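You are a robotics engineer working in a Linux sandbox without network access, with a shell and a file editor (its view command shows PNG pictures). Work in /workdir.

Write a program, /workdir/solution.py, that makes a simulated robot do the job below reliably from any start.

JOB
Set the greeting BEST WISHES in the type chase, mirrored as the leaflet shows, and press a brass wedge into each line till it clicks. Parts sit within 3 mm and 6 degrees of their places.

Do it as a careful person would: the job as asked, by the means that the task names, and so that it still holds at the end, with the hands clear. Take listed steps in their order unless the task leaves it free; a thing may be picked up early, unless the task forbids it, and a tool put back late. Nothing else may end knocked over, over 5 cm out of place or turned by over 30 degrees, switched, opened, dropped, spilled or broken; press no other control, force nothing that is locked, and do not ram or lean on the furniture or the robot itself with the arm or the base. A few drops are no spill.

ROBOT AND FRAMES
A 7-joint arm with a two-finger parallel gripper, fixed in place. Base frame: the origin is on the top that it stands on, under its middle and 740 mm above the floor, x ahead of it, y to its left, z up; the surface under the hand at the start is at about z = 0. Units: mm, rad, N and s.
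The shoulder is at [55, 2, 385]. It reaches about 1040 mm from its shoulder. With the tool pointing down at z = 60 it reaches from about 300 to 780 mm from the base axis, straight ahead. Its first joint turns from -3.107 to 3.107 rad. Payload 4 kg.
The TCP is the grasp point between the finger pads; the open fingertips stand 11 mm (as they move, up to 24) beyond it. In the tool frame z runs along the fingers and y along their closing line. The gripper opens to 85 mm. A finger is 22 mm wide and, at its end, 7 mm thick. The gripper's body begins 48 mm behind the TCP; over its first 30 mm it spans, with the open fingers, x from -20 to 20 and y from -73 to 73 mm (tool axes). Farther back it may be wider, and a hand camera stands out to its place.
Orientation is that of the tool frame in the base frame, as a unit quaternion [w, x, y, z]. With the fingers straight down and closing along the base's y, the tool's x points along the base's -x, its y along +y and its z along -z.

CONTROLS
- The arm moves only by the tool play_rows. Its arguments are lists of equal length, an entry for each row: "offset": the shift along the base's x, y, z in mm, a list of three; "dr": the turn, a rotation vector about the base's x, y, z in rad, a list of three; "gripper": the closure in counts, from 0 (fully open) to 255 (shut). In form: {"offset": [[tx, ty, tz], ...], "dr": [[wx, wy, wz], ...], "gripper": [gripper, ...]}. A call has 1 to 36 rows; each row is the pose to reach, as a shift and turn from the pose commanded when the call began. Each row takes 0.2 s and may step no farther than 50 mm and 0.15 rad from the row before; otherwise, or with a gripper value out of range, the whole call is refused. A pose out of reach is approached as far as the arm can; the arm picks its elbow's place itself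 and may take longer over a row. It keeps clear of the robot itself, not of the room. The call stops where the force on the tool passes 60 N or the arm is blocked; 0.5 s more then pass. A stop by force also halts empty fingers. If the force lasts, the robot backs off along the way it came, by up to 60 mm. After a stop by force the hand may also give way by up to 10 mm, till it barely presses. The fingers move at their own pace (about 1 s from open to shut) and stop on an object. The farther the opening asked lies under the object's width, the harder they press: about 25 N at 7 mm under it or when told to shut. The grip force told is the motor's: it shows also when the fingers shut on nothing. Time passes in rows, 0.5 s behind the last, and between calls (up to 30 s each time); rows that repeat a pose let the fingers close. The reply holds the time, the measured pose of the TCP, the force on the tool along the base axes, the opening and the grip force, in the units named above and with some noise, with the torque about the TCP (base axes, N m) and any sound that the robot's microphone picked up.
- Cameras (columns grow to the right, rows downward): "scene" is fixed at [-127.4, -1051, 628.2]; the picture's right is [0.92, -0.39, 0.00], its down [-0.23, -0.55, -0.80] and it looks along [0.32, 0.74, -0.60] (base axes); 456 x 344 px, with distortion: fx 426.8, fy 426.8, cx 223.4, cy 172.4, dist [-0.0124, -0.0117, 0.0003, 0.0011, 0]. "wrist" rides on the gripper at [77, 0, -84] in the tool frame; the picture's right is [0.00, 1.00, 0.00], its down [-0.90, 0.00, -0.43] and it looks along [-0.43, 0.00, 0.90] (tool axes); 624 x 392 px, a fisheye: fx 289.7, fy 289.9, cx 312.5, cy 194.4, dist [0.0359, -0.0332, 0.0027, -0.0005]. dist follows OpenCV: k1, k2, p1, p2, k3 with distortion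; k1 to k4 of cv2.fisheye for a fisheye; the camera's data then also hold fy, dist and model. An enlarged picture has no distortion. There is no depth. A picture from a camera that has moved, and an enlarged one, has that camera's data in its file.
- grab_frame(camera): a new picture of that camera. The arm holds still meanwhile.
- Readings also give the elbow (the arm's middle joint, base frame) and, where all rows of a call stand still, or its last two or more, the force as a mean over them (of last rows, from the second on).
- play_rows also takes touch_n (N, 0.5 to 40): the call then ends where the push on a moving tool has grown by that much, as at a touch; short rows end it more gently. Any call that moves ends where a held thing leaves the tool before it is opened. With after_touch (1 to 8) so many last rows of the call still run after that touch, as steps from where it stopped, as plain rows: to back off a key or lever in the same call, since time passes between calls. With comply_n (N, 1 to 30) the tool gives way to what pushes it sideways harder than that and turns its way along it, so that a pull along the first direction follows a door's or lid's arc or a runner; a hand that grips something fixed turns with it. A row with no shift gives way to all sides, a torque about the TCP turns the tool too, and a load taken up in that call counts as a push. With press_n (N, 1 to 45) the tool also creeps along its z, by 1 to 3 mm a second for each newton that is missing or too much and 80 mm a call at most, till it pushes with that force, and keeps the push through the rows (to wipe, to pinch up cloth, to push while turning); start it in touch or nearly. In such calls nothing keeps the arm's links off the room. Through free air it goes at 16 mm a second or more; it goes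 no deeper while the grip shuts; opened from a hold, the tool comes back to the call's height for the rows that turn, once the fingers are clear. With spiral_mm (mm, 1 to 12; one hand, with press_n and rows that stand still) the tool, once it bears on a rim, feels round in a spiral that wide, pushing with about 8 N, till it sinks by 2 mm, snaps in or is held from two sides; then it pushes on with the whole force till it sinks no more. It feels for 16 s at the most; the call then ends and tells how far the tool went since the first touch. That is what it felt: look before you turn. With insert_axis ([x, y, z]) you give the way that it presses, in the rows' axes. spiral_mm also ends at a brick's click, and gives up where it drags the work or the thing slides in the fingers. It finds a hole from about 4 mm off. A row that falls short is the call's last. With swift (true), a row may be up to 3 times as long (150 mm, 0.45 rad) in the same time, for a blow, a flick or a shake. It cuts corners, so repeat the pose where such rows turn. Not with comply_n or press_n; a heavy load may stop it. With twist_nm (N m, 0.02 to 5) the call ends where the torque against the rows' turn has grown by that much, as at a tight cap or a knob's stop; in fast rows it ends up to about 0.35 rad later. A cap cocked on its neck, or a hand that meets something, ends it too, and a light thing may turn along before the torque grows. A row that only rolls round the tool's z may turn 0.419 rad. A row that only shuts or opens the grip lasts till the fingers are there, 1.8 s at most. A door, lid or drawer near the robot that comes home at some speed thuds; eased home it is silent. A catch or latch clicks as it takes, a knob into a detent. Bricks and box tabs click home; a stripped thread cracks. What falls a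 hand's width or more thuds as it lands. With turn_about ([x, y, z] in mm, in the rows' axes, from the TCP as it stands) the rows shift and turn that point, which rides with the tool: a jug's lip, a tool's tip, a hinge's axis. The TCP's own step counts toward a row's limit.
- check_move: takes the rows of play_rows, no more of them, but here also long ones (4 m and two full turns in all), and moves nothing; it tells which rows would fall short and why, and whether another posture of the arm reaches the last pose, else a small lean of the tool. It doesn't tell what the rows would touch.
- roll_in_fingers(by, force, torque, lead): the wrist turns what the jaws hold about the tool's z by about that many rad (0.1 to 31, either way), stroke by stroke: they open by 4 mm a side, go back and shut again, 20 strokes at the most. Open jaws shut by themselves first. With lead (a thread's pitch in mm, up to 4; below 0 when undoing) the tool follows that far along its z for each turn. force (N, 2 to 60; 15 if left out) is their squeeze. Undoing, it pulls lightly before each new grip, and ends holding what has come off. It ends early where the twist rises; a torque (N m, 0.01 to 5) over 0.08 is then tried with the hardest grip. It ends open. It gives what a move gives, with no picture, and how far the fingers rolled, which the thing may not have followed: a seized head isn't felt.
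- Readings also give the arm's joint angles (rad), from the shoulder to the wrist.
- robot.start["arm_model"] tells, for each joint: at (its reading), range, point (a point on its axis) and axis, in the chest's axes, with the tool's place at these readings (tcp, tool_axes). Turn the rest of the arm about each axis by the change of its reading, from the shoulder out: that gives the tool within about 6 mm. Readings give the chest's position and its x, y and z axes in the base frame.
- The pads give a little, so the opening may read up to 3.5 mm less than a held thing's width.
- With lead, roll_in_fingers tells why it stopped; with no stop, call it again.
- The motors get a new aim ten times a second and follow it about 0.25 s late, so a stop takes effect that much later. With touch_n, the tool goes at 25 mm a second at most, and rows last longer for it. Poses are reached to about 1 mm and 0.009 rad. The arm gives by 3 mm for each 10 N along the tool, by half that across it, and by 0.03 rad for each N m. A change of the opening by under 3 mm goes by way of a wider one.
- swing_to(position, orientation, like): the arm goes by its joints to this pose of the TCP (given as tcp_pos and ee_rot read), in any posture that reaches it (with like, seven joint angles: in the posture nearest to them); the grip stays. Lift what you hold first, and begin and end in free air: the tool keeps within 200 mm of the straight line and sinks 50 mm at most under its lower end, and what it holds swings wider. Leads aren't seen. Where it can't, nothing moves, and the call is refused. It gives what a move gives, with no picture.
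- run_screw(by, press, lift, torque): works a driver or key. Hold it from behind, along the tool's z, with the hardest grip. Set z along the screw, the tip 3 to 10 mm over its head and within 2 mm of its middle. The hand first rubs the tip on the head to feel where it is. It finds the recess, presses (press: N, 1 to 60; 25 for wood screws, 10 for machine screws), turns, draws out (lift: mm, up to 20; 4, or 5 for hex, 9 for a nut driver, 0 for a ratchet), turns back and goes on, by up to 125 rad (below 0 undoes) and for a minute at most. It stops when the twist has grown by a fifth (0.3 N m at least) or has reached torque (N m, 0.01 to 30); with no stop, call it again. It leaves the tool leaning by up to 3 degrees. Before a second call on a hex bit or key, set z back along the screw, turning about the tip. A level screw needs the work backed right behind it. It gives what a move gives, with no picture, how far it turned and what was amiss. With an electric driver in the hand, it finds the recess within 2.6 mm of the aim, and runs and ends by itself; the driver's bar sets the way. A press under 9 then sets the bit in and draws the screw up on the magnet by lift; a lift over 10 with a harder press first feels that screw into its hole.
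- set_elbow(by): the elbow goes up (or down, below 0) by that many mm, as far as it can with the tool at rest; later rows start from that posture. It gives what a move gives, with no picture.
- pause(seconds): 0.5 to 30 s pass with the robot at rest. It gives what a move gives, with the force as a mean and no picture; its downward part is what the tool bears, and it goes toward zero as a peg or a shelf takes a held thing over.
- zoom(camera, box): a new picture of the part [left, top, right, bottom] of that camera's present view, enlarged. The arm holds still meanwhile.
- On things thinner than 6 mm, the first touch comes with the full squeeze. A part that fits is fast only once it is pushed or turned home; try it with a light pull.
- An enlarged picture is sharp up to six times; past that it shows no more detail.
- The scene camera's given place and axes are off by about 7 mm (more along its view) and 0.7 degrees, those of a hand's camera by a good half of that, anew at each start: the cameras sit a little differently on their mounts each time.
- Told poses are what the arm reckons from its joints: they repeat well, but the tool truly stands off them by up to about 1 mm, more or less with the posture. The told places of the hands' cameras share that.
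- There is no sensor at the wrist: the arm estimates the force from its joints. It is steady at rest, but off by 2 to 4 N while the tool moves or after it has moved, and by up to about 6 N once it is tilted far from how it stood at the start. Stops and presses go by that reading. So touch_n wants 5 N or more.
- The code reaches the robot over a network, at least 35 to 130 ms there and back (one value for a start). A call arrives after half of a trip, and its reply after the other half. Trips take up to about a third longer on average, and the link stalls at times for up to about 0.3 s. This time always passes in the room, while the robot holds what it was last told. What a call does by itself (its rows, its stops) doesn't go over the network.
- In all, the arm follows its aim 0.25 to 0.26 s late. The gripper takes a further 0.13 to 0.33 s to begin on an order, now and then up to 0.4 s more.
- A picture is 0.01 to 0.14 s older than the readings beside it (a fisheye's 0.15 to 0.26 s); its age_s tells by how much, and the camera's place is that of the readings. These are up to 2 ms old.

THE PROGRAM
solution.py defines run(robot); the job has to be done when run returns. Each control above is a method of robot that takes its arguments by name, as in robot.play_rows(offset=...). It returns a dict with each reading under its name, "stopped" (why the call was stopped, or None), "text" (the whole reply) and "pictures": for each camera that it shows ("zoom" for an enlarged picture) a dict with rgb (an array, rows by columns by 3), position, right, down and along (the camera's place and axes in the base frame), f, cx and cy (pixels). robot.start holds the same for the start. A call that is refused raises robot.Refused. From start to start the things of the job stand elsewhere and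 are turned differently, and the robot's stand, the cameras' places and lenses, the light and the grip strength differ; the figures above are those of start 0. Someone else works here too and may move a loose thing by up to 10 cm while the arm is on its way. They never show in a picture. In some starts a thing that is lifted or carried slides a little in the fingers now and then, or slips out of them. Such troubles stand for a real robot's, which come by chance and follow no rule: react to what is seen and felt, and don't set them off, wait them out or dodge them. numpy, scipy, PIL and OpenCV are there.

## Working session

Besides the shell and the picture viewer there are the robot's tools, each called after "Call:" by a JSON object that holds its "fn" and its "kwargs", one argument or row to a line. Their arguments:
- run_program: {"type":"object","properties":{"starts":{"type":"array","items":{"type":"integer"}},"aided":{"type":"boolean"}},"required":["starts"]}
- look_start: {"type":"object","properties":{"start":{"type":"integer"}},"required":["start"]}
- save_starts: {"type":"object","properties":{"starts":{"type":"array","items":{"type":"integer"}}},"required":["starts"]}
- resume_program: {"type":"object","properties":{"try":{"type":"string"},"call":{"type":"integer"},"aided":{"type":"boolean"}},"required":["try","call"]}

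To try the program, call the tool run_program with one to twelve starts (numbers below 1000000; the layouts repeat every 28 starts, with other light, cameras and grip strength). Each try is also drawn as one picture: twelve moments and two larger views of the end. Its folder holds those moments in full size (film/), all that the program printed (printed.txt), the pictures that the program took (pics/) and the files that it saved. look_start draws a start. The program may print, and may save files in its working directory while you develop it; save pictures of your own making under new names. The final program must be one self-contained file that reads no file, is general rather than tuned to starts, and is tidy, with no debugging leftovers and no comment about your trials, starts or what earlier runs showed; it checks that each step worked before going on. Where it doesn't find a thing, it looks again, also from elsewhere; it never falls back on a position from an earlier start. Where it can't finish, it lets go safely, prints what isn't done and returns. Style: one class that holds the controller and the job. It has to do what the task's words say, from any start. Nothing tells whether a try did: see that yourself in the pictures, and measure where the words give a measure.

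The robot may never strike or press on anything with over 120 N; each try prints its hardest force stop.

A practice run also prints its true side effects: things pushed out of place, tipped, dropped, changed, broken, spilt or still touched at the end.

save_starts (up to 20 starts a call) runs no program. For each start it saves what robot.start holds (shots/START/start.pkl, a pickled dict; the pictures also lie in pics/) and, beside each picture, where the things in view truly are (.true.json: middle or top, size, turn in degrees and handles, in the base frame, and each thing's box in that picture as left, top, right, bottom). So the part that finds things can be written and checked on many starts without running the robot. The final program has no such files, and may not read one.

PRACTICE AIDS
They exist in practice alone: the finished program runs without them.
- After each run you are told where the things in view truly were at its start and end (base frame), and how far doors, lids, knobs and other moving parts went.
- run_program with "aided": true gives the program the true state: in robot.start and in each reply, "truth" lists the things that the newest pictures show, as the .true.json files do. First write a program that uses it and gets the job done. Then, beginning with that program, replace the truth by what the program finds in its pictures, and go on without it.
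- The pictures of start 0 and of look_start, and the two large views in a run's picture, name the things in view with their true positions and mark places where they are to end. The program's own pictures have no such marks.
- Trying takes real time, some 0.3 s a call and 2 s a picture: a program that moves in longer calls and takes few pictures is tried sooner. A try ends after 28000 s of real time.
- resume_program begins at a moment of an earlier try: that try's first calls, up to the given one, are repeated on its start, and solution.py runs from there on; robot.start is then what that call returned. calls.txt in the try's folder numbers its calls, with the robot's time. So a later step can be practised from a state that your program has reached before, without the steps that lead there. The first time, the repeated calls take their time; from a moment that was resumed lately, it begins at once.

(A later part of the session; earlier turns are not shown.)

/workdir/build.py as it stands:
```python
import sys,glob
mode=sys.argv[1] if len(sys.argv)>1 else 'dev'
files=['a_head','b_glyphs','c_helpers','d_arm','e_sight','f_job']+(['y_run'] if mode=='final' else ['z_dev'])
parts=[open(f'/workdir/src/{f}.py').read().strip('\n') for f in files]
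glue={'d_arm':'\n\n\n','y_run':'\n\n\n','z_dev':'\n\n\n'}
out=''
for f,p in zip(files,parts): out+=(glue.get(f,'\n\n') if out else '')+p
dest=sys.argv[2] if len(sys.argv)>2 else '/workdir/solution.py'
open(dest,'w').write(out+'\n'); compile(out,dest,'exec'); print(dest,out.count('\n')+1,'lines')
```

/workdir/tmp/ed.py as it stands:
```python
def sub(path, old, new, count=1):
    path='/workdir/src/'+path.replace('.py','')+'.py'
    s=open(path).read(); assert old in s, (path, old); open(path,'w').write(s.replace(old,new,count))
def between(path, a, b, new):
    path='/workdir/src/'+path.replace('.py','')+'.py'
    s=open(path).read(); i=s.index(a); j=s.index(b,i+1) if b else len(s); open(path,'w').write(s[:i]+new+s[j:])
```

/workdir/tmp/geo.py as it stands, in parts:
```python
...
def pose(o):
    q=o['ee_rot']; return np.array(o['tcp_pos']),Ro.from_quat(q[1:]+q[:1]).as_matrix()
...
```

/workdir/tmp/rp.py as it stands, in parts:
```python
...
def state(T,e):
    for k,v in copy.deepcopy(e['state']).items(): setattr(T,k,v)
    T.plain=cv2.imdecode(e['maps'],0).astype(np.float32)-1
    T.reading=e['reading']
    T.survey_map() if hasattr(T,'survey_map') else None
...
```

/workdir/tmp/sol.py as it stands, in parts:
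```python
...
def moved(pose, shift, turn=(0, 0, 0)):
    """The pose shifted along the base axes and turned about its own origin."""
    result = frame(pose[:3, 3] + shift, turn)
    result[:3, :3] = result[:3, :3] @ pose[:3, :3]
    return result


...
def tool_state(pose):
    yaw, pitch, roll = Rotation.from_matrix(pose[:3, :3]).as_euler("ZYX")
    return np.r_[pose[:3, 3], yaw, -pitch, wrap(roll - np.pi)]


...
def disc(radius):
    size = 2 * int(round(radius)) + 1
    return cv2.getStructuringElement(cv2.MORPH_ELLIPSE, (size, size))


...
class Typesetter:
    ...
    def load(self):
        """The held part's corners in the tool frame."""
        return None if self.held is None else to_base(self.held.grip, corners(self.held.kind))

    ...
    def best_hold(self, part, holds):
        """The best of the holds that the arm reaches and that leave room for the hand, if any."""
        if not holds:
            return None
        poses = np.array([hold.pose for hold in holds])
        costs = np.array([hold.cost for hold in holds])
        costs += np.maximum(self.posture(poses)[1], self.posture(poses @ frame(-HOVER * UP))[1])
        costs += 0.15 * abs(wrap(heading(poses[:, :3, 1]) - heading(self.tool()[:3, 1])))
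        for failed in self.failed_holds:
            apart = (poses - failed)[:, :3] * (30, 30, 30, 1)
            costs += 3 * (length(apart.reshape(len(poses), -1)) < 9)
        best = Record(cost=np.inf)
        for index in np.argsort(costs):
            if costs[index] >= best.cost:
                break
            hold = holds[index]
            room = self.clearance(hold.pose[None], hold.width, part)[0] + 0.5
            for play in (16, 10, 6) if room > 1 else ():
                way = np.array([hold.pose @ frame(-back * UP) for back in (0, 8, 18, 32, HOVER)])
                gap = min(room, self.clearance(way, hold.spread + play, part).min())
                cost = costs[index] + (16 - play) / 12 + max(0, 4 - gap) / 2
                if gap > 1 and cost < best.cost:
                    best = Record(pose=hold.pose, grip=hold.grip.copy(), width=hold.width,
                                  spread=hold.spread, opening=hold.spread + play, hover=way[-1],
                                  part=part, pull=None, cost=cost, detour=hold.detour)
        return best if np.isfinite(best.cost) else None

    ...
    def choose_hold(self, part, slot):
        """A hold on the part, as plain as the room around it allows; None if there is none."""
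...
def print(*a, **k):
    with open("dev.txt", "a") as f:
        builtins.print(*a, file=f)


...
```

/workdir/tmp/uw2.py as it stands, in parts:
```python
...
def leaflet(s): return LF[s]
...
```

Call:
{"fn": "run_program", "kwargs": {
  "starts": [212,213,214,215,216,217,218,219,220,221,222,223]
}}

```text
start 212: the program ran to its end; ended at 510 s after 419 calls; force stops 0; side effects: none; picture: runs/041_start212/film.png
truly, at the start (base frame, mm): type chase middle [614.0, 243.0, 10.0], turned -134.0 degrees; flower block middle [563.0, 425.0, 12.0], turned 119.0 degrees; letter b block middle [563.0, 332.0, 12.0], turned -74.0 degrees; letter e block middle [750.0, 334.0, 16.0], turned 145.0 degrees; letter s block middle [588.0, 98.0, 12.0], turned 97.0 degrees; letter t block middle [794.0, 547.0, 12.0], turned -36.0 degrees; flower block middle [508.0, 157.0, 12.0], turned -166.0 degrees; letter w block middle [737.0, 191.0, 12.0], turned 115.0 degrees; letter i block middle [408.0, 35.0, 16.0], turned 26.0 degrees; letter s block middle [474.0, 128.0, 12.0], turned 55.0 degrees; letter h block middle [803.0, 259.0, 16.0], turned 71.0 degrees; letter e block middle [340.0, 89.0, 16.0], turned -158.0 degrees; letter s block middle [437.0, 261.0, 12.0], turned -159.0 degrees; brass wedge middle [477.0, 215.0, 11.0], turned 166.0 degrees; brass wedge middle [246.0, 271.0, 11.0], turned 68.0 degrees
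truly, at the end (base frame, mm): type chase middle [614.0, 243.0, 10.0], turned -134.0 degrees; flower block middle [593.0, 188.0, 22.0], turned -134.0 degrees; letter b block middle [607.0, 202.0, 22.0], turned -134.0 degrees; letter e block middle [615.0, 275.0, 22.0], turned -134.0 degrees; letter s block middle [588.0, 247.0, 22.0], turned -134.0 degrees; letter t block middle [643.0, 240.0, 22.0], turned -134.0 degrees; flower block middle [658.0, 255.0, 22.0], turned -134.0 degrees; letter w block middle [564.0, 222.0, 22.0], turned -134.0 degrees; letter i block middle [578.0, 237.0, 22.0], turned 46.0 degrees; letter s block middle [626.0, 288.0, 22.0], turned -134.0 degrees; letter h block middle [601.0, 261.0, 22.0], turned -134.0 degrees; letter e block middle [619.0, 215.0, 22.0], turned -134.0 degrees; letter s block middle [631.0, 227.0, 22.0], turned -134.0 degrees; brass wedge middle [670.0, 268.0, 21.0], turned -134.0 degrees; brass wedge middle [638.0, 299.0, 21.0], turned 46.0 degrees; letter r block middle [420.0, 92.0, 16.0], turned -126.0 degrees
Both lines are set and their wedges have clicked.

start 213: the program ran to its end; ended at 579 s after 472 calls; force stops 0; side effects: none; picture: runs/041_start213/film.png
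truly, at the start (base frame, mm): type chase middle [95.0, -436.0, 10.0], turned -177.0 degrees; flower block middle [16.0, -562.0, 12.0], turned -162.0 degrees; letter b block middle [250.0, -658.0, 16.0], turned 101.0 degrees; letter e block middle [245.0, -226.0, 16.0], turned 120.0 degrees; letter s block middle [161.0, -541.0, 12.0], turned -30.0 degrees; letter t block middle [336.0, -248.0, 16.0], turned 167.0 degrees; flower block middle [54.0, -613.0, 12.0], turned 63.0 degrees; letter w block middle [249.0, -418.0, 12.0], turned -149.0 degrees; letter i block middle [350.0, -478.0, 12.0], turned 46.0 degrees; letter s block middle [394.0, -762.0, 12.0], turned 12.0 degrees; letter h block middle [343.0, -93.0, 12.0], turned 133.0 degrees; letter e block middle [290.0, -516.0, 12.0], turned 110.0 degrees; letter s block middle [351.0, -434.0, 12.0], turned -4.0 degrees; brass wedge middle [446.0, -211.0, 11.0], turned -40.0 degrees; brass wedge middle [233.0, -522.0, 11.0], turned 176.0 degrees; letter a block middle [196.0, -205.0, 16.0], turned -92.0 degrees
truly, at the end (base frame, mm): type chase middle [95.0, -436.0, 10.0], turned -177.0 degrees; flower block middle [135.0, -456.0, 22.0], turned 3.0 degrees; letter b block middle [61.0, -460.0, 22.0], turned -177.0 degrees; letter e block middle [118.0, -412.0, 22.0], turned -177.0 degrees; letter s block middle [96.0, -458.0, 22.0], turned -177.0 degrees; letter t block middle [114.0, -457.0, 22.0], turned -177.0 degrees; flower block middle [42.0, -461.0, 22.0], turned 3.0 degrees; letter w block middle [44.0, -416.0, 22.0], turned -177.0 degrees; letter i block middle [65.0, -415.0, 22.0], turned -177.0 degrees; letter s block middle [134.0, -411.0, 22.0], turned -177.0 degrees; letter h block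 middle [98.0, -413.0, 22.0], turned -177.0 degrees; letter e block middle [79.0, -459.0, 22.0], turned -177.0 degrees; letter s block middle [78.0, -414.0, 22.0], turned -177.0 degrees; brass wedge middle [151.0, -411.0, 21.0], turned 3.0 degrees; brass wedge middle [153.0, -455.0, 21.0], turned -178.0 degrees; letter r block middle [198.0, -638.0, 16.0], turned -82.0 degrees
Setback: the S is not in its place
Setback: the E is not where it was
Both lines are set and their wedges have clicked.

start 214: the program ran to its end; ended at 646 s after 455 calls; force stops 0; side effects: none; picture: runs/041_start214/film.png
truly, at the start (base frame, mm): type chase middle [559.0, -122.0, 10.0], turned -46.0 degrees; flower block middle [416.0, -141.0, 12.0], turned -139.0 degrees; letter b block middle [490.0, -177.0, 12.0], turned 66.0 degrees; letter e block middle [313.0, 173.0, 12.0], turned -55.0 degrees; letter s block middle [490.0, -368.0, 12.0], turned -145.0 degrees; letter t block middle [602.0, -30.0, 12.0], turned -82.0 degrees; flower block middle [676.0, -86.0, 12.0], turned 23.0 degrees; letter w block middle [593.0, 36.0, 12.0], turned -179.0 degrees; letter i block middle [743.0, -296.0, 16.0], turned 114.0 degrees; letter s block middle [644.0, -313.0, 16.0], turned 28.0 degrees; letter h block middle [364.0, 237.0, 12.0], turned -156.0 degrees; letter e block middle [800.0, -134.0, 12.0], turned -124.0 degrees; letter s block middle [457.0, 23.0, 16.0], turned 73.0 degrees; brass wedge middle [376.0, -161.0, 11.0], turned -26.0 degrees; brass wedge middle [916.0, -201.0, 11.0], turned -6.0 degrees; greeting leaflet middle [744.0, 93.0, 133.0], turned -45.0 degrees
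truly, at the end (base frame, mm): type chase middle [559.0, -122.0, 10.0], turned -46.0 degrees; flower block middle [548.0, -79.0, 22.0], turned 134.0 degrees; letter b block middle [599.0, -132.0, 22.0], turned -46.0 degrees; letter e block middle [586.0, -119.0, 22.0], turned -46.0 degrees; letter s block middle [575.0, -107.0, 22.0], turned -46.0 degrees; letter t block middle [562.0, -94.0, 22.0], turned -46.0 degrees; flower block middle [612.0, -146.0, 22.0], turned -46.0 degrees; letter w block middle [577.0, -174.0, 22.0], turned -46.0 degrees; letter i block middle [563.0, -159.0, 22.0], turned 134.0 degrees; letter s block middle [553.0, -149.0, 22.0], turned -46.0 degrees; letter h block middle [540.0, -135.0, 22.0], turned -46.0 degrees; letter e block middle [526.0, -120.0, 22.0], turned -46.0 degrees; letter s block middle [514.0, -108.0, 22.0], turned -46.0 degrees; brass wedge middle [536.0, -65.0, 21.0], turned -47.0 degrees; brass wedge middle [503.0, -96.0, 21.0], turned -47.0 degrees; cream type tray middle [398.0, 55.0, 6.0], turned -47.0 degrees
Setback: the hand finds no room at the E
Setback: the hand finds no room at the E
Setback: the hand finds no room at the E
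Setback: the hand finds no room at the E
Setback: the hand finds no room at the E
Setback: the hand finds no room at the E
Setback: the hand finds no room at the E
Setback: the hand finds no room at the E
Setback: the hand finds no room at the E
Both lines are set and their wedges have clicked.

start 215: the program ran to its end; ended at 667 s after 514 calls; force stops 0; side effects: none; picture: runs/041_start215/film.png
truly, at the start (base frame, mm): type chase middle [449.0, 229.0, 10.0], turned 126.0 degrees; flower block middle [435.0, 454.0, 12.0], turned -83.0 degrees; letter b block middle [488.0, 434.0, 12.0], turned -167.0 degrees; letter e block middle [353.0, 452.0, 12.0], turned -87.0 degrees; letter s block middle [688.0, 189.0, 16.0], turned 26.0 degrees; letter t block middle [279.0, 361.0, 16.0], turned -112.0 degrees; flower block middle [692.0, 260.0, 16.0], turned -64.0 degrees; letter w block middle [173.0, 370.0, 16.0], turned -122.0 degrees; letter i block middle [369.0, 401.0, 12.0], turned -147.0 degrees; letter s block middle [399.0, 359.0, 12.0], turned -60.0 degrees; letter h block middle [238.0, 285.0, 16.0], turned 74.0 degrees; letter e block middle [669.0, 593.0, 12.0], turned 20.0 degrees; letter s block middle [516.0, 387.0, 12.0], turned -81.0 degrees; brass wedge middle [69.0, 373.0, 11.0], turned 82.0 degrees; brass wedge middle [473.0, 367.0, 11.0], turned 144.0 degrees; letter r block middle [641.0, 242.0, 16.0], turned 6.0 degrees
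truly, at the end (base frame, mm): type chase middle [449.0, 229.0, 10.0], turned 126.0 degrees; flower block middle [399.0, 260.0, 22.0], turned 126.0 degrees; letter b block middle [410.0, 244.0, 22.0], turned 126.0 degrees; letter e block middle [421.0, 229.0, 22.0], turned 126.0 degrees; letter s block middle [491.0, 209.0, 22.0], turned 126.0 degrees; letter t block middle [441.0, 201.0, 22.0], turned 126.0 degrees; flower block middle [453.0, 184.0, 22.0], turned -54.0 degrees; letter w block middle [438.0, 283.0, 22.0], turned 126.0 degrees; letter i block middle [450.0, 266.0, 22.0], turned 126.0 degrees; letter s block middle [431.0, 215.0, 22.0], turned 126.0 degrees; letter h block middle [470.0, 239.0, 22.0], turned 126.0 degrees; letter e block middle [481.0, 223.0, 22.0], turned 126.0 degrees; letter s block middle [458.0, 255.0, 22.0], turned 126.0 degrees; brass wedge middle [501.0, 196.0, 21.0], turned -54.0 degrees; brass wedge middle [464.0, 169.0, 21.0], turned -54.0 degrees; cream type tray middle [240.0, 328.0, 6.0], turned 0.0 degrees
Setback: the B is not where it was
Both lines are set and their wedges have clicked.

start 216: the program ran to its end; ended at 498 s after 430 calls; force stops 0; side effects: none; picture: runs/041_start216/film.png
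truly, at the start (base frame, mm): type chase middle [358.0, -356.0, 10.0], turned 95.0 degrees; flower block middle [517.0, -30.0, 12.0], turned 134.0 degrees; letter b block middle [478.0, -703.0, 12.0], turned -6.0 degrees; letter e block middle [193.0, -288.0, 12.0], turned 54.0 degrees; letter s block middle [394.0, -503.0, 16.0], turned 76.0 degrees; letter t block middle [219.0, -369.0, 12.0], turned -177.0 degrees; flower block middle [152.0, -466.0, 12.0], turned -108.0 degrees; letter w block middle [245.0, -319.0, 12.0], turned 140.0 degrees; letter i block middle [574.0, -650.0, 12.0], turned -77.0 degrees; letter s block middle [231.0, -514.0, 16.0], turned -140.0 degrees; letter h block middle [381.0, 17.0, 12.0], turned -173.0 degrees; letter e block middle [450.0, -375.0, 12.0], turned -125.0 degrees; letter s block middle [113.0, -260.0, 12.0], turned 20.0 degrees; brass wedge middle [449.0, -241.0, 11.0], turned -86.0 degrees; brass wedge middle [147.0, -518.0, 11.0], turned -17.0 degrees; letter r block middle [298.0, -538.0, 16.0], turned -82.0 degrees
truly, at the end (base frame, mm): type chase middle [358.0, -356.0, 10.0], turned 95.0 degrees; flower block middle [330.0, -304.0, 22.0], turned 95.0 degrees; letter b block middle [332.0, -323.0, 22.0], turned 95.0 degrees; letter e block middle [382.0, -378.0, 22.0], turned 95.0 degrees; letter s block middle [378.0, -338.0, 22.0], turned 95.0 degrees; letter t block middle [337.0, -376.0, 22.0], turned 95.0 degrees; flower block middle [339.0, -396.0, 22.0], turned -85.0 degrees; letter w block middle [375.0, -304.0, 22.0], turned 95.0 degrees; letter i block middle [377.0, -325.0, 22.0], turned -85.0 degrees; letter s block middle [335.0, -358.0, 22.0], turned 95.0 degrees; letter h block middle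 [380.0, -358.0, 22.0], turned 95.0 degrees; letter e block middle [333.0, -341.0, 22.0], turned 95.0 degrees; letter s block middle [384.0, -395.0, 22.0], turned 95.0 degrees; brass wedge middle [341.0, -415.0, 21.0], turned -84.0 degrees; brass wedge middle [385.0, -411.0, 21.0], turned -85.0 degrees; cream type tray middle [331.0, -147.0, 6.0], turned -86.0 degrees
Setback: the flower is not where it was
Both lines are set and their wedges have clicked.

start 217: the program ran to its end; ended at 552 s after 461 calls; force stops 0; side effects: none; picture: runs/041_start217/film.png
truly, at the start (base frame, mm): type chase middle [308.0, -460.0, 10.0], turned -90.0 degrees; flower block middle [222.0, -381.0, 12.0], turned 124.0 degrees; letter b block middle [86.0, -531.0, 12.0], turned -58.0 degrees; letter e block middle [506.0, -212.0, 12.0], turned -68.0 degrees; letter s block middle [396.0, -400.0, 12.0], turned 64.0 degrees; letter t block middle [177.0, -436.0, 12.0], turned 72.0 degrees; flower block middle [478.0, -754.0, 12.0], turned -116.0 degrees; letter w block middle [424.0, -544.0, 12.0], turned 148.0 degrees; letter i block middle [418.0, -459.0, 12.0], turned -85.0 degrees; letter s block middle [164.0, -523.0, 12.0], turned 112.0 degrees; letter h block middle [393.0, -314.0, 16.0], turned -161.0 degrees; letter e block middle [333.0, -567.0, 12.0], turned 82.0 degrees; letter s block middle [325.0, -321.0, 16.0], turned -39.0 degrees; brass wedge middle [506.0, -142.0, 11.0], turned -18.0 degrees; brass wedge middle [372.0, -779.0, 15.0], turned -154.0 degrees; letter r block middle [305.0, -655.0, 16.0], turned -86.0 degrees
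truly, at the end (base frame, mm): type chase middle [308.0, -460.0, 10.0], turned -90.0 degrees; flower block middle [331.0, -514.0, 22.0], turned 90.0 degrees; letter b block middle [331.0, -495.0, 22.0], turned -90.0 degrees; letter e block middle [286.0, -436.0, 22.0], turned -89.0 degrees; letter s block middle [286.0, -419.0, 22.0], turned -90.0 degrees; letter t block middle [331.0, -441.0, 22.0], turned -90.0 degrees; flower block middle [331.0, -421.0, 22.0], turned -90.0 degrees; letter w block middle [285.0, -510.0, 22.0], turned -90.0 degrees; letter i block middle [286.0, -489.0, 22.0], turned 90.0 degrees; letter s block middle [286.0, -475.0, 22.0], turned -90.0 degrees; letter h block middle [286.0, -456.0, 22.0], turned -89.0 degrees; letter e block middle [330.0, -476.0, 22.0], turned -90.0 degrees; letter s block middle [331.0, -460.0, 22.0], turned -90.0 degrees; brass wedge middle [331.0, -403.0, 21.0], turned -90.0 degrees; brass wedge middle [286.0, -403.0, 21.0], turned 90.0 degrees; cream type tray middle [326.0, -249.0, 6.0], turned -91.0 degrees
Setback: the fingers did not get hold of the wedge
Setback: the wedge is not where it was
Both lines are set and their wedges have clicked.

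start 218: the program ran to its end; ended at 513 s after 423 calls; force stops 0; side effects: none; picture: runs/041_start218/film.png
truly, at the start (base frame, mm): type chase middle [234.0, -378.0, 10.0], turned -91.0 degrees; flower block middle [87.0, -278.0, 12.0], turned -102.0 degrees; letter b block middle [99.0, -417.0, 12.0], turned 57.0 degrees; letter e block middle [325.0, -103.0, 16.0], turned 99.0 degrees; letter s block middle [68.0, -520.0, 12.0], turned -153.0 degrees; letter t block middle [339.0, -255.0, 12.0], turned 102.0 degrees; flower block middle [283.0, -259.0, 12.0], turned -138.0 degrees; letter w block middle [88.0, -347.0, 12.0], turned 137.0 degrees; letter i block middle [344.0, -547.0, 16.0], turned -47.0 degrees; letter s block middle [106.0, -607.0, 12.0], turned 98.0 degrees; letter h block middle [501.0, -114.0, 12.0], turned -162.0 degrees; letter e block middle [511.0, -639.0, 12.0], turned 137.0 degrees; letter s block middle [340.0, -318.0, 12.0], turned -143.0 degrees; brass wedge middle [419.0, -40.0, 11.0], turned 98.0 degrees; brass wedge middle [357.0, -406.0, 11.0], turned -5.0 degrees; letter r block middle [248.0, -538.0, 16.0], turned -82.0 degrees
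truly, at the end (base frame, mm): type chase middle [234.0, -378.0, 10.0], turned -91.0 degrees; flower block middle [257.0, -339.0, 22.0], turned -91.0 degrees; letter b block middle [256.0, -413.0, 22.0], turned -91.0 degrees; letter e block middle [256.0, -395.0, 22.0], turned -91.0 degrees; letter s block middle [211.0, -393.0, 22.0], turned -91.0 degrees; letter t block middle [257.0, -360.0, 22.0], turned -91.0 degrees; flower block middle [256.0, -432.0, 22.0], turned 89.0 degrees; letter w block middle [211.0, -427.0, 22.0], turned -91.0 degrees; letter i block middle [211.0, -407.0, 22.0], turned -91.0 degrees; letter s block middle [212.0, -337.0, 22.0], turned -91.0 degrees; letter h block middle [212.0, -373.0, 22.0], turned -91.0 degrees; letter e block middle [211.0, -353.0, 22.0], turned -91.0 degrees; letter s block middle [256.0, -378.0, 22.0], turned -91.0 degrees; brass wedge middle [212.0, -320.0, 21.0], turned -91.0 degrees; brass wedge middle [257.0, -321.0, 21.0], turned -91.0 degrees; cream type tray middle [276.0, -130.0, 6.0], turned -89.0 degrees
Both lines are set and their wedges have clicked.

start 219: the program ran to its end; ended at 454 s after 384 calls; force stops 0; side effects: none; picture: runs/041_start219/film.png
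truly, at the start (base frame, mm): type chase middle [267.0, -269.0, 10.0], turned -177.0 degrees; flower block middle [400.0, -302.0, 12.0], turned -19.0 degrees; letter b block middle [128.0, -309.0, 12.0], turned -128.0 degrees; letter e block middle [351.0, 57.0, 12.0], turned -128.0 degrees; letter s block middle [39.0, -516.0, 12.0], turned 144.0 degrees; letter t block middle [502.0, 12.0, 12.0], turned -80.0 degrees; flower block middle [377.0, -552.0, 16.0], turned -59.0 degrees; letter w block middle [100.0, -411.0, 12.0], turned 73.0 degrees; letter i block middle [280.0, -542.0, 16.0], turned 153.0 degrees; letter s block middle [426.0, -559.0, 12.0], turned -176.0 degrees; letter h block middle [389.0, -139.0, 16.0], turned 179.0 degrees; letter e block middle [328.0, -584.0, 16.0], turned -158.0 degrees; letter s block middle [272.0, -106.0, 16.0], turned -17.0 degrees; brass wedge middle [442.0, -66.0, 11.0], turned -76.0 degrees; brass wedge middle [65.0, -622.0, 11.0], turned -95.0 degrees; letter r block middle [246.0, -500.0, 16.0], turned -83.0 degrees
truly, at the end (base frame, mm): type chase middle [267.0, -269.0, 10.0], turned -177.0 degrees; flower block middle [214.0, -294.0, 22.0], turned 3.0 degrees; letter b block middle [233.0, -293.0, 22.0], turned -177.0 degrees; letter e block middle [289.0, -245.0, 22.0], turned -177.0 degrees; letter s block middle [250.0, -247.0, 22.0], turned -177.0 degrees; letter t block middle [286.0, -290.0, 22.0], turned -177.0 degrees; flower block middle [307.0, -289.0, 22.0], turned 3.0 degrees; letter w block middle [216.0, -249.0, 22.0], turned -177.0 degrees; letter i block middle [236.0, -248.0, 22.0], turned -177.0 degrees; letter s block middle [268.0, -291.0, 22.0], turned -177.0 degrees; letter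 h block middle [269.0, -246.0, 22.0], turned -177.0 degrees; letter e block middle [252.0, -292.0, 22.0], turned -177.0 degrees; letter s block middle [306.0, -244.0, 22.0], turned -177.0 degrees; brass wedge middle [322.0, -243.0, 21.0], turned 4.0 degrees; brass wedge middle [325.0, -288.0, 21.0], turned 4.0 degrees; cream type tray middle [278.0, -90.0, 6.0], turned -90.0 degrees
Both lines are set and their wedges have clicked.

start 220: the program ran to its end; ended at 642 s after 522 calls; force stops 0; side effects: none; picture: runs/041_start220/film.png
truly, at the start (base frame, mm): type chase middle [408.0, -268.0, 10.0], turned 49.0 degrees; flower block middle [243.0, -98.0, 16.0], turned -144.0 degrees; letter b block middle [487.0, -366.0, 16.0], turned -57.0 degrees; letter e block middle [320.0, -26.0, 16.0], turned -174.0 degrees; letter s block middle [323.0, -419.0, 12.0], turned 15.0 degrees; letter t block middle [218.0, 135.0, 12.0], turned -115.0 degrees; flower block middle [259.0, -307.0, 12.0], turned 31.0 degrees; letter w block middle [228.0, -368.0, 12.0], turned -132.0 degrees; letter i block middle [465.0, -117.0, 12.0], turned 173.0 degrees; letter s block middle [309.0, -365.0, 12.0], turned 128.0 degrees; letter h block middle [133.0, 46.0, 12.0], turned 10.0 degrees; letter e block middle [730.0, -302.0, 12.0], turned -93.0 degrees; letter s block middle [543.0, -209.0, 12.0], turned -46.0 degrees; brass wedge middle [297.0, -244.0, 11.0], turned -111.0 degrees; brass wedge middle [692.0, -421.0, 11.0], turned 156.0 degrees
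truly, at the end (base frame, mm): type chase middle [408.0, -268.0, 10.0], turned 49.0 degrees; flower block middle [366.0, -283.0, 22.0], turned -131.0 degrees; letter b block middle [414.0, -227.0, 22.0], turned 49.0 degrees; letter e block middle [402.0, -241.0, 22.0], turned 49.0 degrees; letter s block middle [398.0, -313.0, 22.0], turned 49.0 degrees; letter t block middle [379.0, -267.0, 22.0], turned 49.0 degrees; flower block middle [426.0, -212.0, 22.0], turned 49.0 degrees; letter w block middle [457.0, -245.0, 22.0], turned 49.0 degrees; letter i block middle [444.0, -261.0, 22.0], turned 49.0 degrees; letter s block middle [391.0, -254.0, 22.0], turned 49.0 degrees; letter h block middle [422.0, -286.0, 22.0], turned 49.0 degrees; letter e block middle [409.0, -301.0, 22.0], turned 49.0 degrees; letter s block middle [435.0, -271.0, 22.0], turned 49.0 degrees; brass wedge middle [354.0, -296.0, 21.0], turned -131.0 degrees; brass wedge middle [387.0, -326.0, 21.0], turned 49.0 degrees; letter r block middle [520.0, -382.0, 16.0], turned -37.0 degrees
Setback: the H is not where it was
Both lines are set and their wedges have clicked.

start 221: the program ran to its end; ended at 575 s after 465 calls; force stops 0; side effects: none; picture: runs/041_start221/film.png
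truly, at the start (base frame, mm): type chase middle [307.0, -451.0, 10.0], turned -82.0 degrees; flower block middle [346.0, -208.0, 16.0], turned 31.0 degrees; letter b block middle [342.0, -669.0, 16.0], turned 120.0 degrees; letter e block middle [155.0, -421.0, 12.0], turned -17.0 degrees; letter s block middle [451.0, -433.0, 12.0], turned 109.0 degrees; letter t block middle [347.0, -81.0, 12.0], turned 167.0 degrees; flower block middle [108.0, -722.0, 12.0], turned -82.0 degrees; letter w block middle [541.0, -203.0, 12.0], turned -58.0 degrees; letter i block middle [410.0, -413.0, 12.0], turned -165.0 degrees; letter s block middle [262.0, -687.0, 16.0], turned 102.0 degrees; letter h block middle [580.0, -140.0, 12.0], turned -58.0 degrees; letter e block middle [142.0, -780.0, 12.0], turned -125.0 degrees; letter s block middle [133.0, -312.0, 12.0], turned -87.0 degrees; brass wedge middle [390.0, -256.0, 15.0], turned -44.0 degrees; brass wedge middle [536.0, -706.0, 11.0], turned 68.0 degrees
truly, at the end (base frame, mm): type chase middle [307.0, -451.0, 10.0], turned -82.0 degrees; flower block middle [337.0, -501.0, 22.0], turned -82.0 degrees; letter b block middle [333.0, -482.0, 22.0], turned -82.0 degrees; letter e block middle [331.0, -464.0, 22.0], turned -82.0 degrees; letter s block middle [328.0, -447.0, 22.0], turned -82.0 degrees; letter t block middle [326.0, -429.0, 22.0], turned -82.0 degrees; flower block middle [324.0, -409.0, 22.0], turned -82.0 degrees; letter w block middle [291.0, -503.0, 22.0], turned -82.0 degrees; letter i block middle [289.0, -483.0, 22.0], turned 98.0 degrees; letter s block middle [278.0, -413.0, 22.0], turned -82.0 degrees; letter h block middle [284.0, -450.0, 22.0], turned -82.0 degrees; letter e block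 middle [281.0, -430.0, 22.0], turned -82.0 degrees; letter s block middle [286.0, -469.0, 22.0], turned -82.0 degrees; brass wedge middle [321.0, -391.0, 21.0], turned 98.0 degrees; brass wedge middle [277.0, -397.0, 21.0], turned 98.0 degrees; cream type tray middle [318.0, -243.0, 6.0], turned -90.0 degrees
Setback: the wedge is not where it was
Both lines are set and their wedges have clicked.

start 222: the program ran to its end; ended at 500 s after 416 calls; force stops 0; side effects: none; picture: runs/041_start222/film.png
truly, at the start (base frame, mm): type chase middle [463.0, 284.0, 10.0], turned -3.0 degrees; flower block middle [182.0, 380.0, 16.0], turned 147.0 degrees; letter b block middle [422.0, 378.0, 12.0], turned 19.0 degrees; letter e block middle [119.0, 382.0, 12.0], turned 9.0 degrees; letter s block middle [602.0, 411.0, 16.0], turned 152.0 degrees; letter t block middle [541.0, 141.0, 12.0], turned -20.0 degrees; flower block middle [722.0, 391.0, 16.0], turned 81.0 degrees; letter w block middle [356.0, 425.0, 12.0], turned -98.0 degrees; letter i block middle [671.0, 159.0, 12.0], turned -101.0 degrees; letter s block middle [489.0, 111.0, 12.0], turned 91.0 degrees; letter h block middle [278.0, 296.0, 16.0], turned -9.0 degrees; letter e block middle [477.0, 435.0, 12.0], turned -162.0 degrees; letter s block middle [380.0, 377.0, 12.0], turned 166.0 degrees; brass wedge middle [428.0, 190.0, 11.0], turned -109.0 degrees; brass wedge middle [797.0, 284.0, 11.0], turned 144.0 degrees; letter r block middle [638.0, 298.0, 16.0], turned 8.0 degrees
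truly, at the end (base frame, mm): type chase middle [463.0, 284.0, 10.0], turned -3.0 degrees; flower block middle [519.0, 303.0, 22.0], turned 177.0 degrees; letter b block middle [499.0, 305.0, 22.0], turned -3.0 degrees; letter e block middle [481.0, 306.0, 22.0], turned -3.0 degrees; letter s block middle [477.0, 260.0, 22.0], turned -3.0 degrees; letter t block middle [446.0, 307.0, 22.0], turned -3.0 degrees; flower block middle [425.0, 309.0, 22.0], turned -3.0 degrees; letter w block middle [512.0, 258.0, 22.0], turned -3.0 degrees; letter i block middle [491.0, 260.0, 22.0], turned 177.0 degrees; letter s block middle [464.0, 306.0, 22.0], turned -3.0 degrees; letter h block middle [458.0, 261.0, 22.0], turned -3.0 degrees; letter e block middle [438.0, 262.0, 22.0], turned -3.0 degrees; letter s block middle [421.0, 264.0, 22.0], turned -3.0 degrees; brass wedge middle [407.0, 309.0, 21.0], turned 177.0 degrees; brass wedge middle [405.0, 265.0, 21.0], turned 177.0 degrees; cream type tray middle [240.0, 328.0, 6.0], turned 0.0 degrees
Setback: the I is not where it was
Both lines are set and their wedges have clicked.

start 223: the program ran to its end; ended at 593 s after 463 calls; force stops 0; side effects: none; picture: runs/041_start223/film.png
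truly, at the start (base frame, mm): type chase middle [223.0, -483.0, 10.0], turned 171.0 degrees; flower block middle [360.0, -407.0, 12.0], turned -143.0 degrees; letter b block middle [39.0, -575.0, 12.0], turned 117.0 degrees; letter e block middle [243.0, -285.0, 16.0], turned 90.0 degrees; letter s block middle [185.0, -721.0, 16.0], turned -26.0 degrees; letter t block middle [503.0, -169.0, 12.0], turned 84.0 degrees; flower block middle [494.0, -768.0, 12.0], turned 143.0 degrees; letter w block middle [360.0, -460.0, 12.0], turned -86.0 degrees; letter i block middle [380.0, -641.0, 16.0], turned -105.0 degrees; letter s block middle [34.0, -503.0, 12.0], turned 11.0 degrees; letter h block middle [340.0, -84.0, 12.0], turned -2.0 degrees; letter e block middle [505.0, -699.0, 12.0], turned 121.0 degrees; letter s block middle [169.0, -382.0, 12.0], turned -178.0 degrees; brass wedge middle [365.0, -355.0, 11.0], turned -66.0 degrees; brass wedge middle [298.0, -685.0, 15.0], turned 179.0 degrees; letter r block middle [248.0, -645.0, 16.0], turned -82.0 degrees
truly, at the end (base frame, mm): type chase middle [223.0, -483.0, 10.0], turned 171.0 degrees; flower block middle [165.0, -497.0, 22.0], turned 171.0 degrees; letter b block middle [185.0, -500.0, 22.0], turned 170.0 degrees; letter e block middle [203.0, -503.0, 22.0], turned 170.0 degrees; letter s block middle [267.0, -468.0, 22.0], turned 170.0 degrees; letter t block middle [237.0, -508.0, 22.0], turned 170.0 degrees; flower block middle [258.0, -512.0, 22.0], turned 171.0 degrees; letter w block middle [177.0, -453.0, 22.0], turned 171.0 degrees; letter i block middle [197.0, -456.0, 22.0], turned 171.0 degrees; letter s block middle [219.0, -505.0, 22.0], turned 170.0 degrees; letter h block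 middle [230.0, -461.0, 22.0], turned 170.0 degrees; letter e block middle [250.0, -465.0, 22.0], turned 170.0 degrees; letter s block middle [211.0, -458.0, 22.0], turned 170.0 degrees; brass wedge middle [275.0, -515.0, 21.0], turned -10.0 degrees; brass wedge middle [283.0, -470.0, 21.0], turned 170.0 degrees; letter r block middle [248.0, -645.0, 16.0], turned -82.0 degrees
Setback: the wedge is not where it was
Both lines are set and their wedges have clicked.
```

```bash
cd /workdir && cp solution.py tmp/final_041.py && rm -rf src_041 && cp -r src src_041; ls -d runs/*start18 runs/*start46 runs/*start74 2>/dev/null; for d in runs/*start18; do echo $d; grep -E "pick E|drag|Setback|pick wedge" $d/dev.txt | cut -c1-160; done; grep -c . runs/041_start214/calls.txt; awk '$2>380 && $2<560' runs/041_start214/calls.txt | tr '\n' ';' | sed 's/ s play_rows/p/g; s/ s / /g'
```

```text
runs/022_start18
runs/022_start18
[118s #79] pick E [313.1, 172.5, -0.2] yaw -54.6 tilt 0.2 score 0.79 cost 0.8 open 40 tool [-55.0, -0.0, 0.0]
[220s #96] pick wedge [375.4, -161.7, -0.2] yaw 154.1 tilt 0.5 score 0.87 cost 0.6 open 40 tool [-26.0, -0.0, 0.0]
[380s #120] pick E [799.9, -135.3, -0.0] yaw -123.5 tilt 0.2 score 0.78 cost 7.4 open 37 tool [47.0, 20.0, -0.0]
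[398s #124] pick E [518.9, -261.3, -0.1] yaw -134.8 tilt 0.1 score 0.78 cost 0.4 open 40 tool [45.0, -0.0, -0.0]
[456s #133] pick wedge [915.9, -202.4, -0.2] yaw -5.2 tilt 0.1 score 0.79 cost 5.3 open 40 tool [-5.0, 40.0, 0.0]
[478s #137] pick wedge [516.5, -259.6, -0.2] yaw 150.2 tilt 0.2 score 0.87 cost 0.3 open 40 tool [-30.0, -0.0, 0.0]
455
296 381.2p;297 381.4 zoom;298 381.5 zoom;299 382.4p;300 383.7p;301 384.6p;302 385.4p;303 386.2p;304 387.9p;305 390.3p;306 391.8p;307 393.3p;308 393.4 zoom;309 397.1p;310 400.8p;311 400.9 zoom;312 414.9p;313 417.7p;314 419.3p;315 419.4 zoom;316 419.8 zoom;317 420.1 zoom;318 420.3 zoom;319 420.6 zoom;320 430.6p;321 433.8p;322 433.9 zoom;323 434.3 zoom;324 434.5 zoom;325 434.8 zoom;326 439.4p;327 441.3p;328 441.4 zoom;329 448.3p;330 450.1 swing_to;331 451.5 swing_to;332 452.9 swing_to;333 454.4 swing_to;334 455.9 swing_to;335 463.5p;336 465.1p;337 465.2 zoom;338 465.6 zoom;339 465.8 zoom;340 466.1 zoom;341 470.8p;342 472.7p;343 472.8 zoom;344 484.3p;345 485.9p;346 486.1 zoom;347 486.4 zoom;348 486.6 zoom;349 486.9 zoom;350 491.3p;351 493.2p;352 493.3 zoom;353 500.1p;354 501.6 swing_to;355 503.2 swing_to;356 504.8 swing_to;357 506.3 swing_to;358 513.5p;359 515.2p;360 515.3 zoom;361 515.6 zoom;362 515.9 zoom;363 517.9p;364 521.7p;365 521.8 zoom;366 523.2p;367 526.0p;368 528.0p;369 529.2p;370 529.4 zoom;371 533.2p;372 533.4 zoom;373 533.6 zoom;374 534.4p;375 536.3p;376 537.7p;377 538.8p;378 541.5 set_elbow;379 543.7p;380 543.9 zoom;381 545.1p;382 547.9p;383 549.9p;384 551.1p;385 554.6p;386 554.7 zoom;387 554.9 zoom;388 555.9p;389 557.2p;390 558.1p;391 558.9p;392 559.8p;
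```

View /workdir/runs/041_start214/film.png

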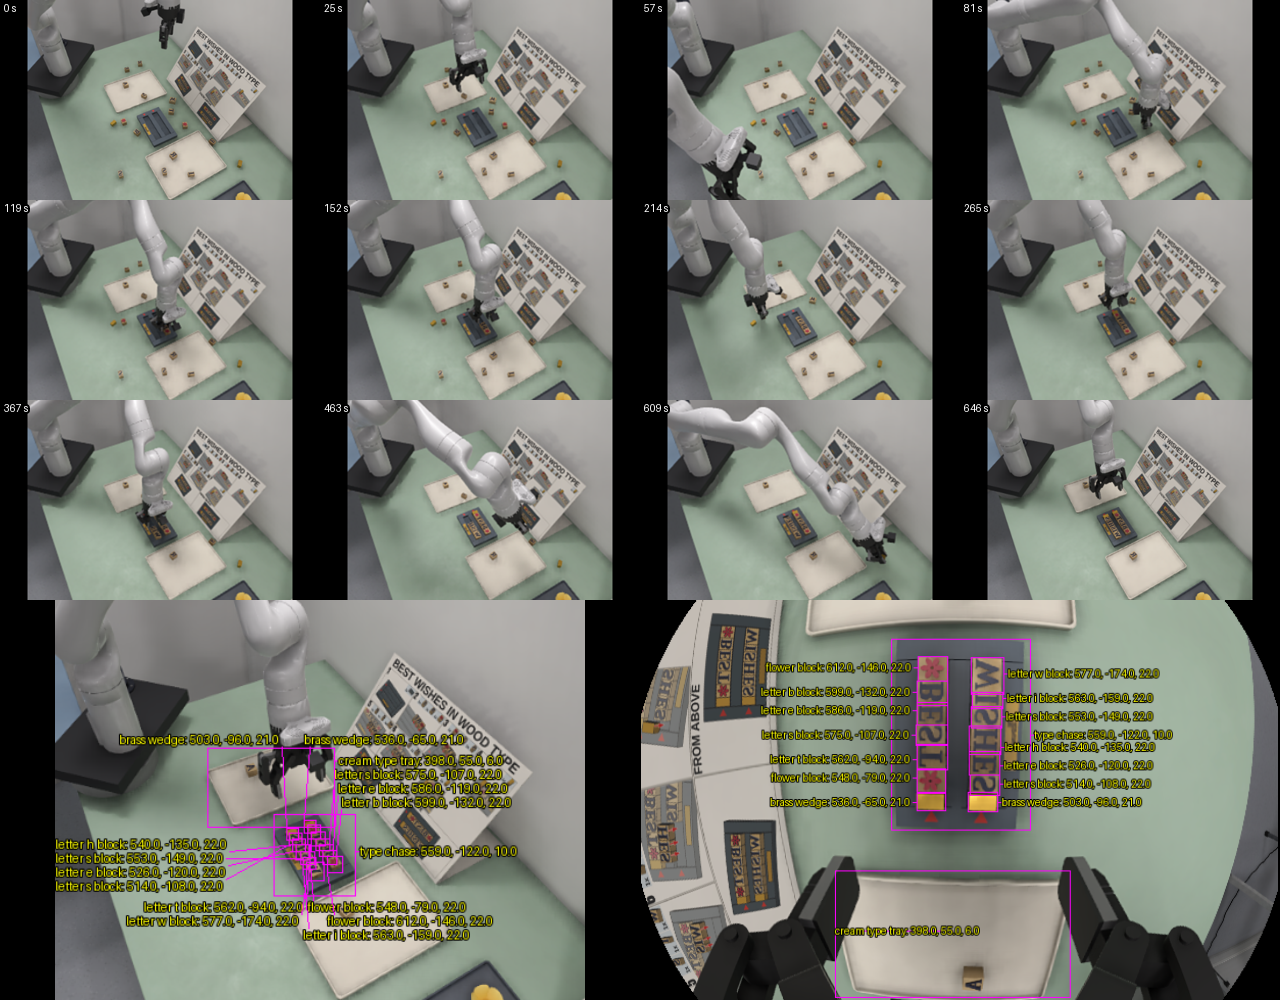

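```bash
cd /workdir/tmp && cat > pv.py <<'F'
import cv2,numpy as np,glob,sys
run=sys.argv[1]; ns=list(map(int,sys.argv[2:]))
calls=[int(l.split()[0]) for l in open(f'/workdir/runs/{run}/calls.txt') if 'zoom' in l]
files=sorted(glob.glob(f'/workdir/runs/{run}/pics/*_zoom.png'))
m=dict(zip(calls,files)); ims=[]
for n in ns:
    im=cv2.resize(cv2.imread(m[n]),(300,300)); cv2.putText(im,str(n),(5,20),0,.7,(0,0,255),2); ims.append(im)
while len(ims)%5: ims.append(ims[0]*0)
cv2.imwrite('/workdir/tmp/a.png',np.vstack([np.hstack(ims[i:i+5]) for i in range(0,len(ims),5)]))
F
python3 pv.py 041_start214 311 315 316 317 328 337 343 346 352 360 361 362 365 370 372
```

```text
(no output)
```

View /workdir/tmp/a.png

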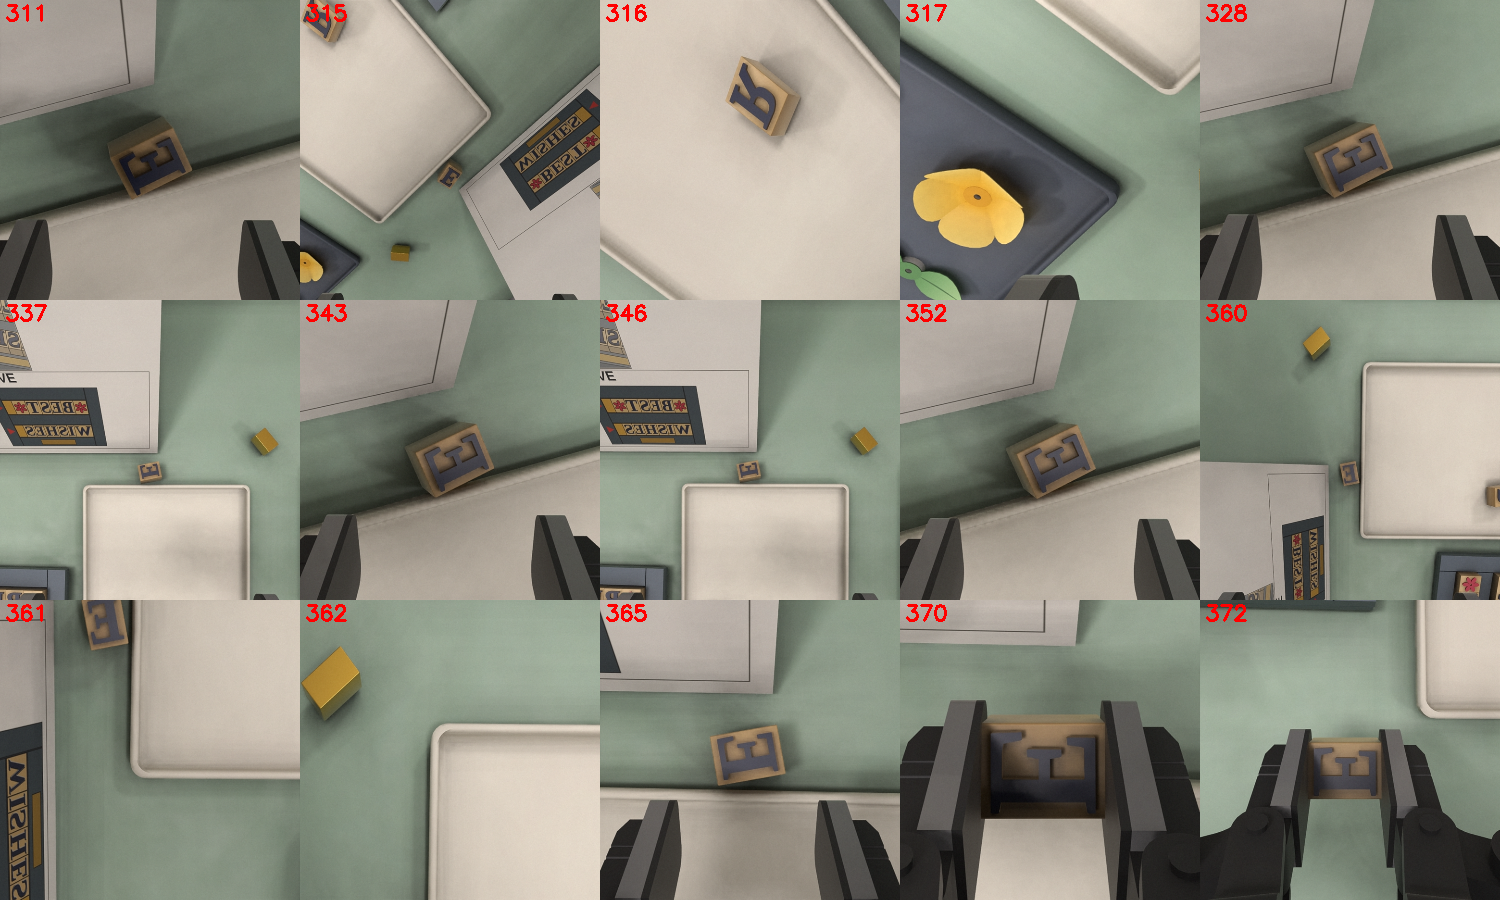

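```bash
cd /workdir && python3 - <<'F'
import sys; sys.path.insert(0,'tmp')
from ed import *
sub('f_job','''        """The best of the holds that the arm reaches and that leave room for the hand, if any."""
        if not holds:
            return None
''','''        """The best of the holds that the arm reaches and that leave room for the hand, if any.

        The distances err on the safe side; with each setback in a row a little of that is given up.
        """
        if not holds:
            return None
        least = 1.0 - min(self.streak, 4)
''')
sub('f_job','if room > 1 else ()','if room > least else ()')
sub('f_job','if gap > 1 and cost < best.cost','if gap > least and cost < best.cost')
F
python3 build.py dev tmp/sol.py; cat > tmp/nr.py <<'F'
from rp import *
T,L=load('022_start18')
i=[k for k,e in enumerate(L) if e['by'][-1]=='confirm' and k<=120][-1]
state(T,L[i+1]); T.held=None
state(T,L[i]); 
for s in T.slots: s.tries=0; s.doubted=False
E=[p for p in T.parts if p.kind=='E'][0]; slot=[s for s in T.slots if s.seat is None][0]; print(slot.kind,P_(E.pose))
p0=E.pose.copy(); g0=T.ground.copy(); l0=T.leaflet.copy()
for gr in (0,1):
  T.ground=np.maximum(g0,cv2.dilate(g0,disc(1))) if gr else g0
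  for dy in (0,-2,-4):
    E.pose=moved(p0,dy*l0[:3,1]); T.leaflet=moved(l0,dy*l0[:3,1])
    row=[]
    for st in range(5):
        T.streak=st; t=time.time(); h=T.choose_hold(E,slot)
        row.append('None' if h is None else f"{'drag' if h.pull is not None else ''}{h.cost:.1f}{R_(np.degrees(tool_state(h.pose)[3:]),0)}")
    print(gr,dy,*row)
F
cd tmp; python3 nr.py
```

```text
tmp/sol.py 2209 lines
E [800.6, -135.8, -0.0] yaw -123.7 tilt 0.1
0 0 7.9[46.0, 20.0, -0.0] 7.9[46.0, 20.0, -0.0] 7.9[46.0, 20.0, -0.0] 7.9[46.0, 20.0, -0.0] 7.9[46.0, 20.0, -0.0]
0 -2 10.3[34.0, 10.0, -8.0] 10.3[34.0, 10.0, -8.0] 8.5[-34.0, 10.0, -0.0] 8.3[-34.0, 10.0, -0.0] 8.3[-34.0, 10.0, -0.0]
0 -4 10.3[34.0, 10.0, -8.0] 10.3[34.0, 10.0, -8.0] 8.5[-34.0, 10.0, -0.0] 8.3[-34.0, 10.0, -0.0] 8.3[-34.0, 10.0, -0.0]
1 0 None 14.2[26.0, 10.0, -8.0] 8.5[-34.0, 10.0, -0.0] 8.4[-34.0, 10.0, -0.0] 8.4[-34.0, 10.0, -0.0]
1 -2 None None 8.5[-34.0, 10.0, -0.0] 8.3[-34.0, 10.0, -0.0] 8.3[-34.0, 10.0, -0.0]
1 -4 None 22.9[18.0, 10.0, -8.0] 8.5[-34.0, 10.0, -0.0] 8.3[-34.0, 10.0, -0.0] 8.3[-34.0, 10.0, -0.0]
```

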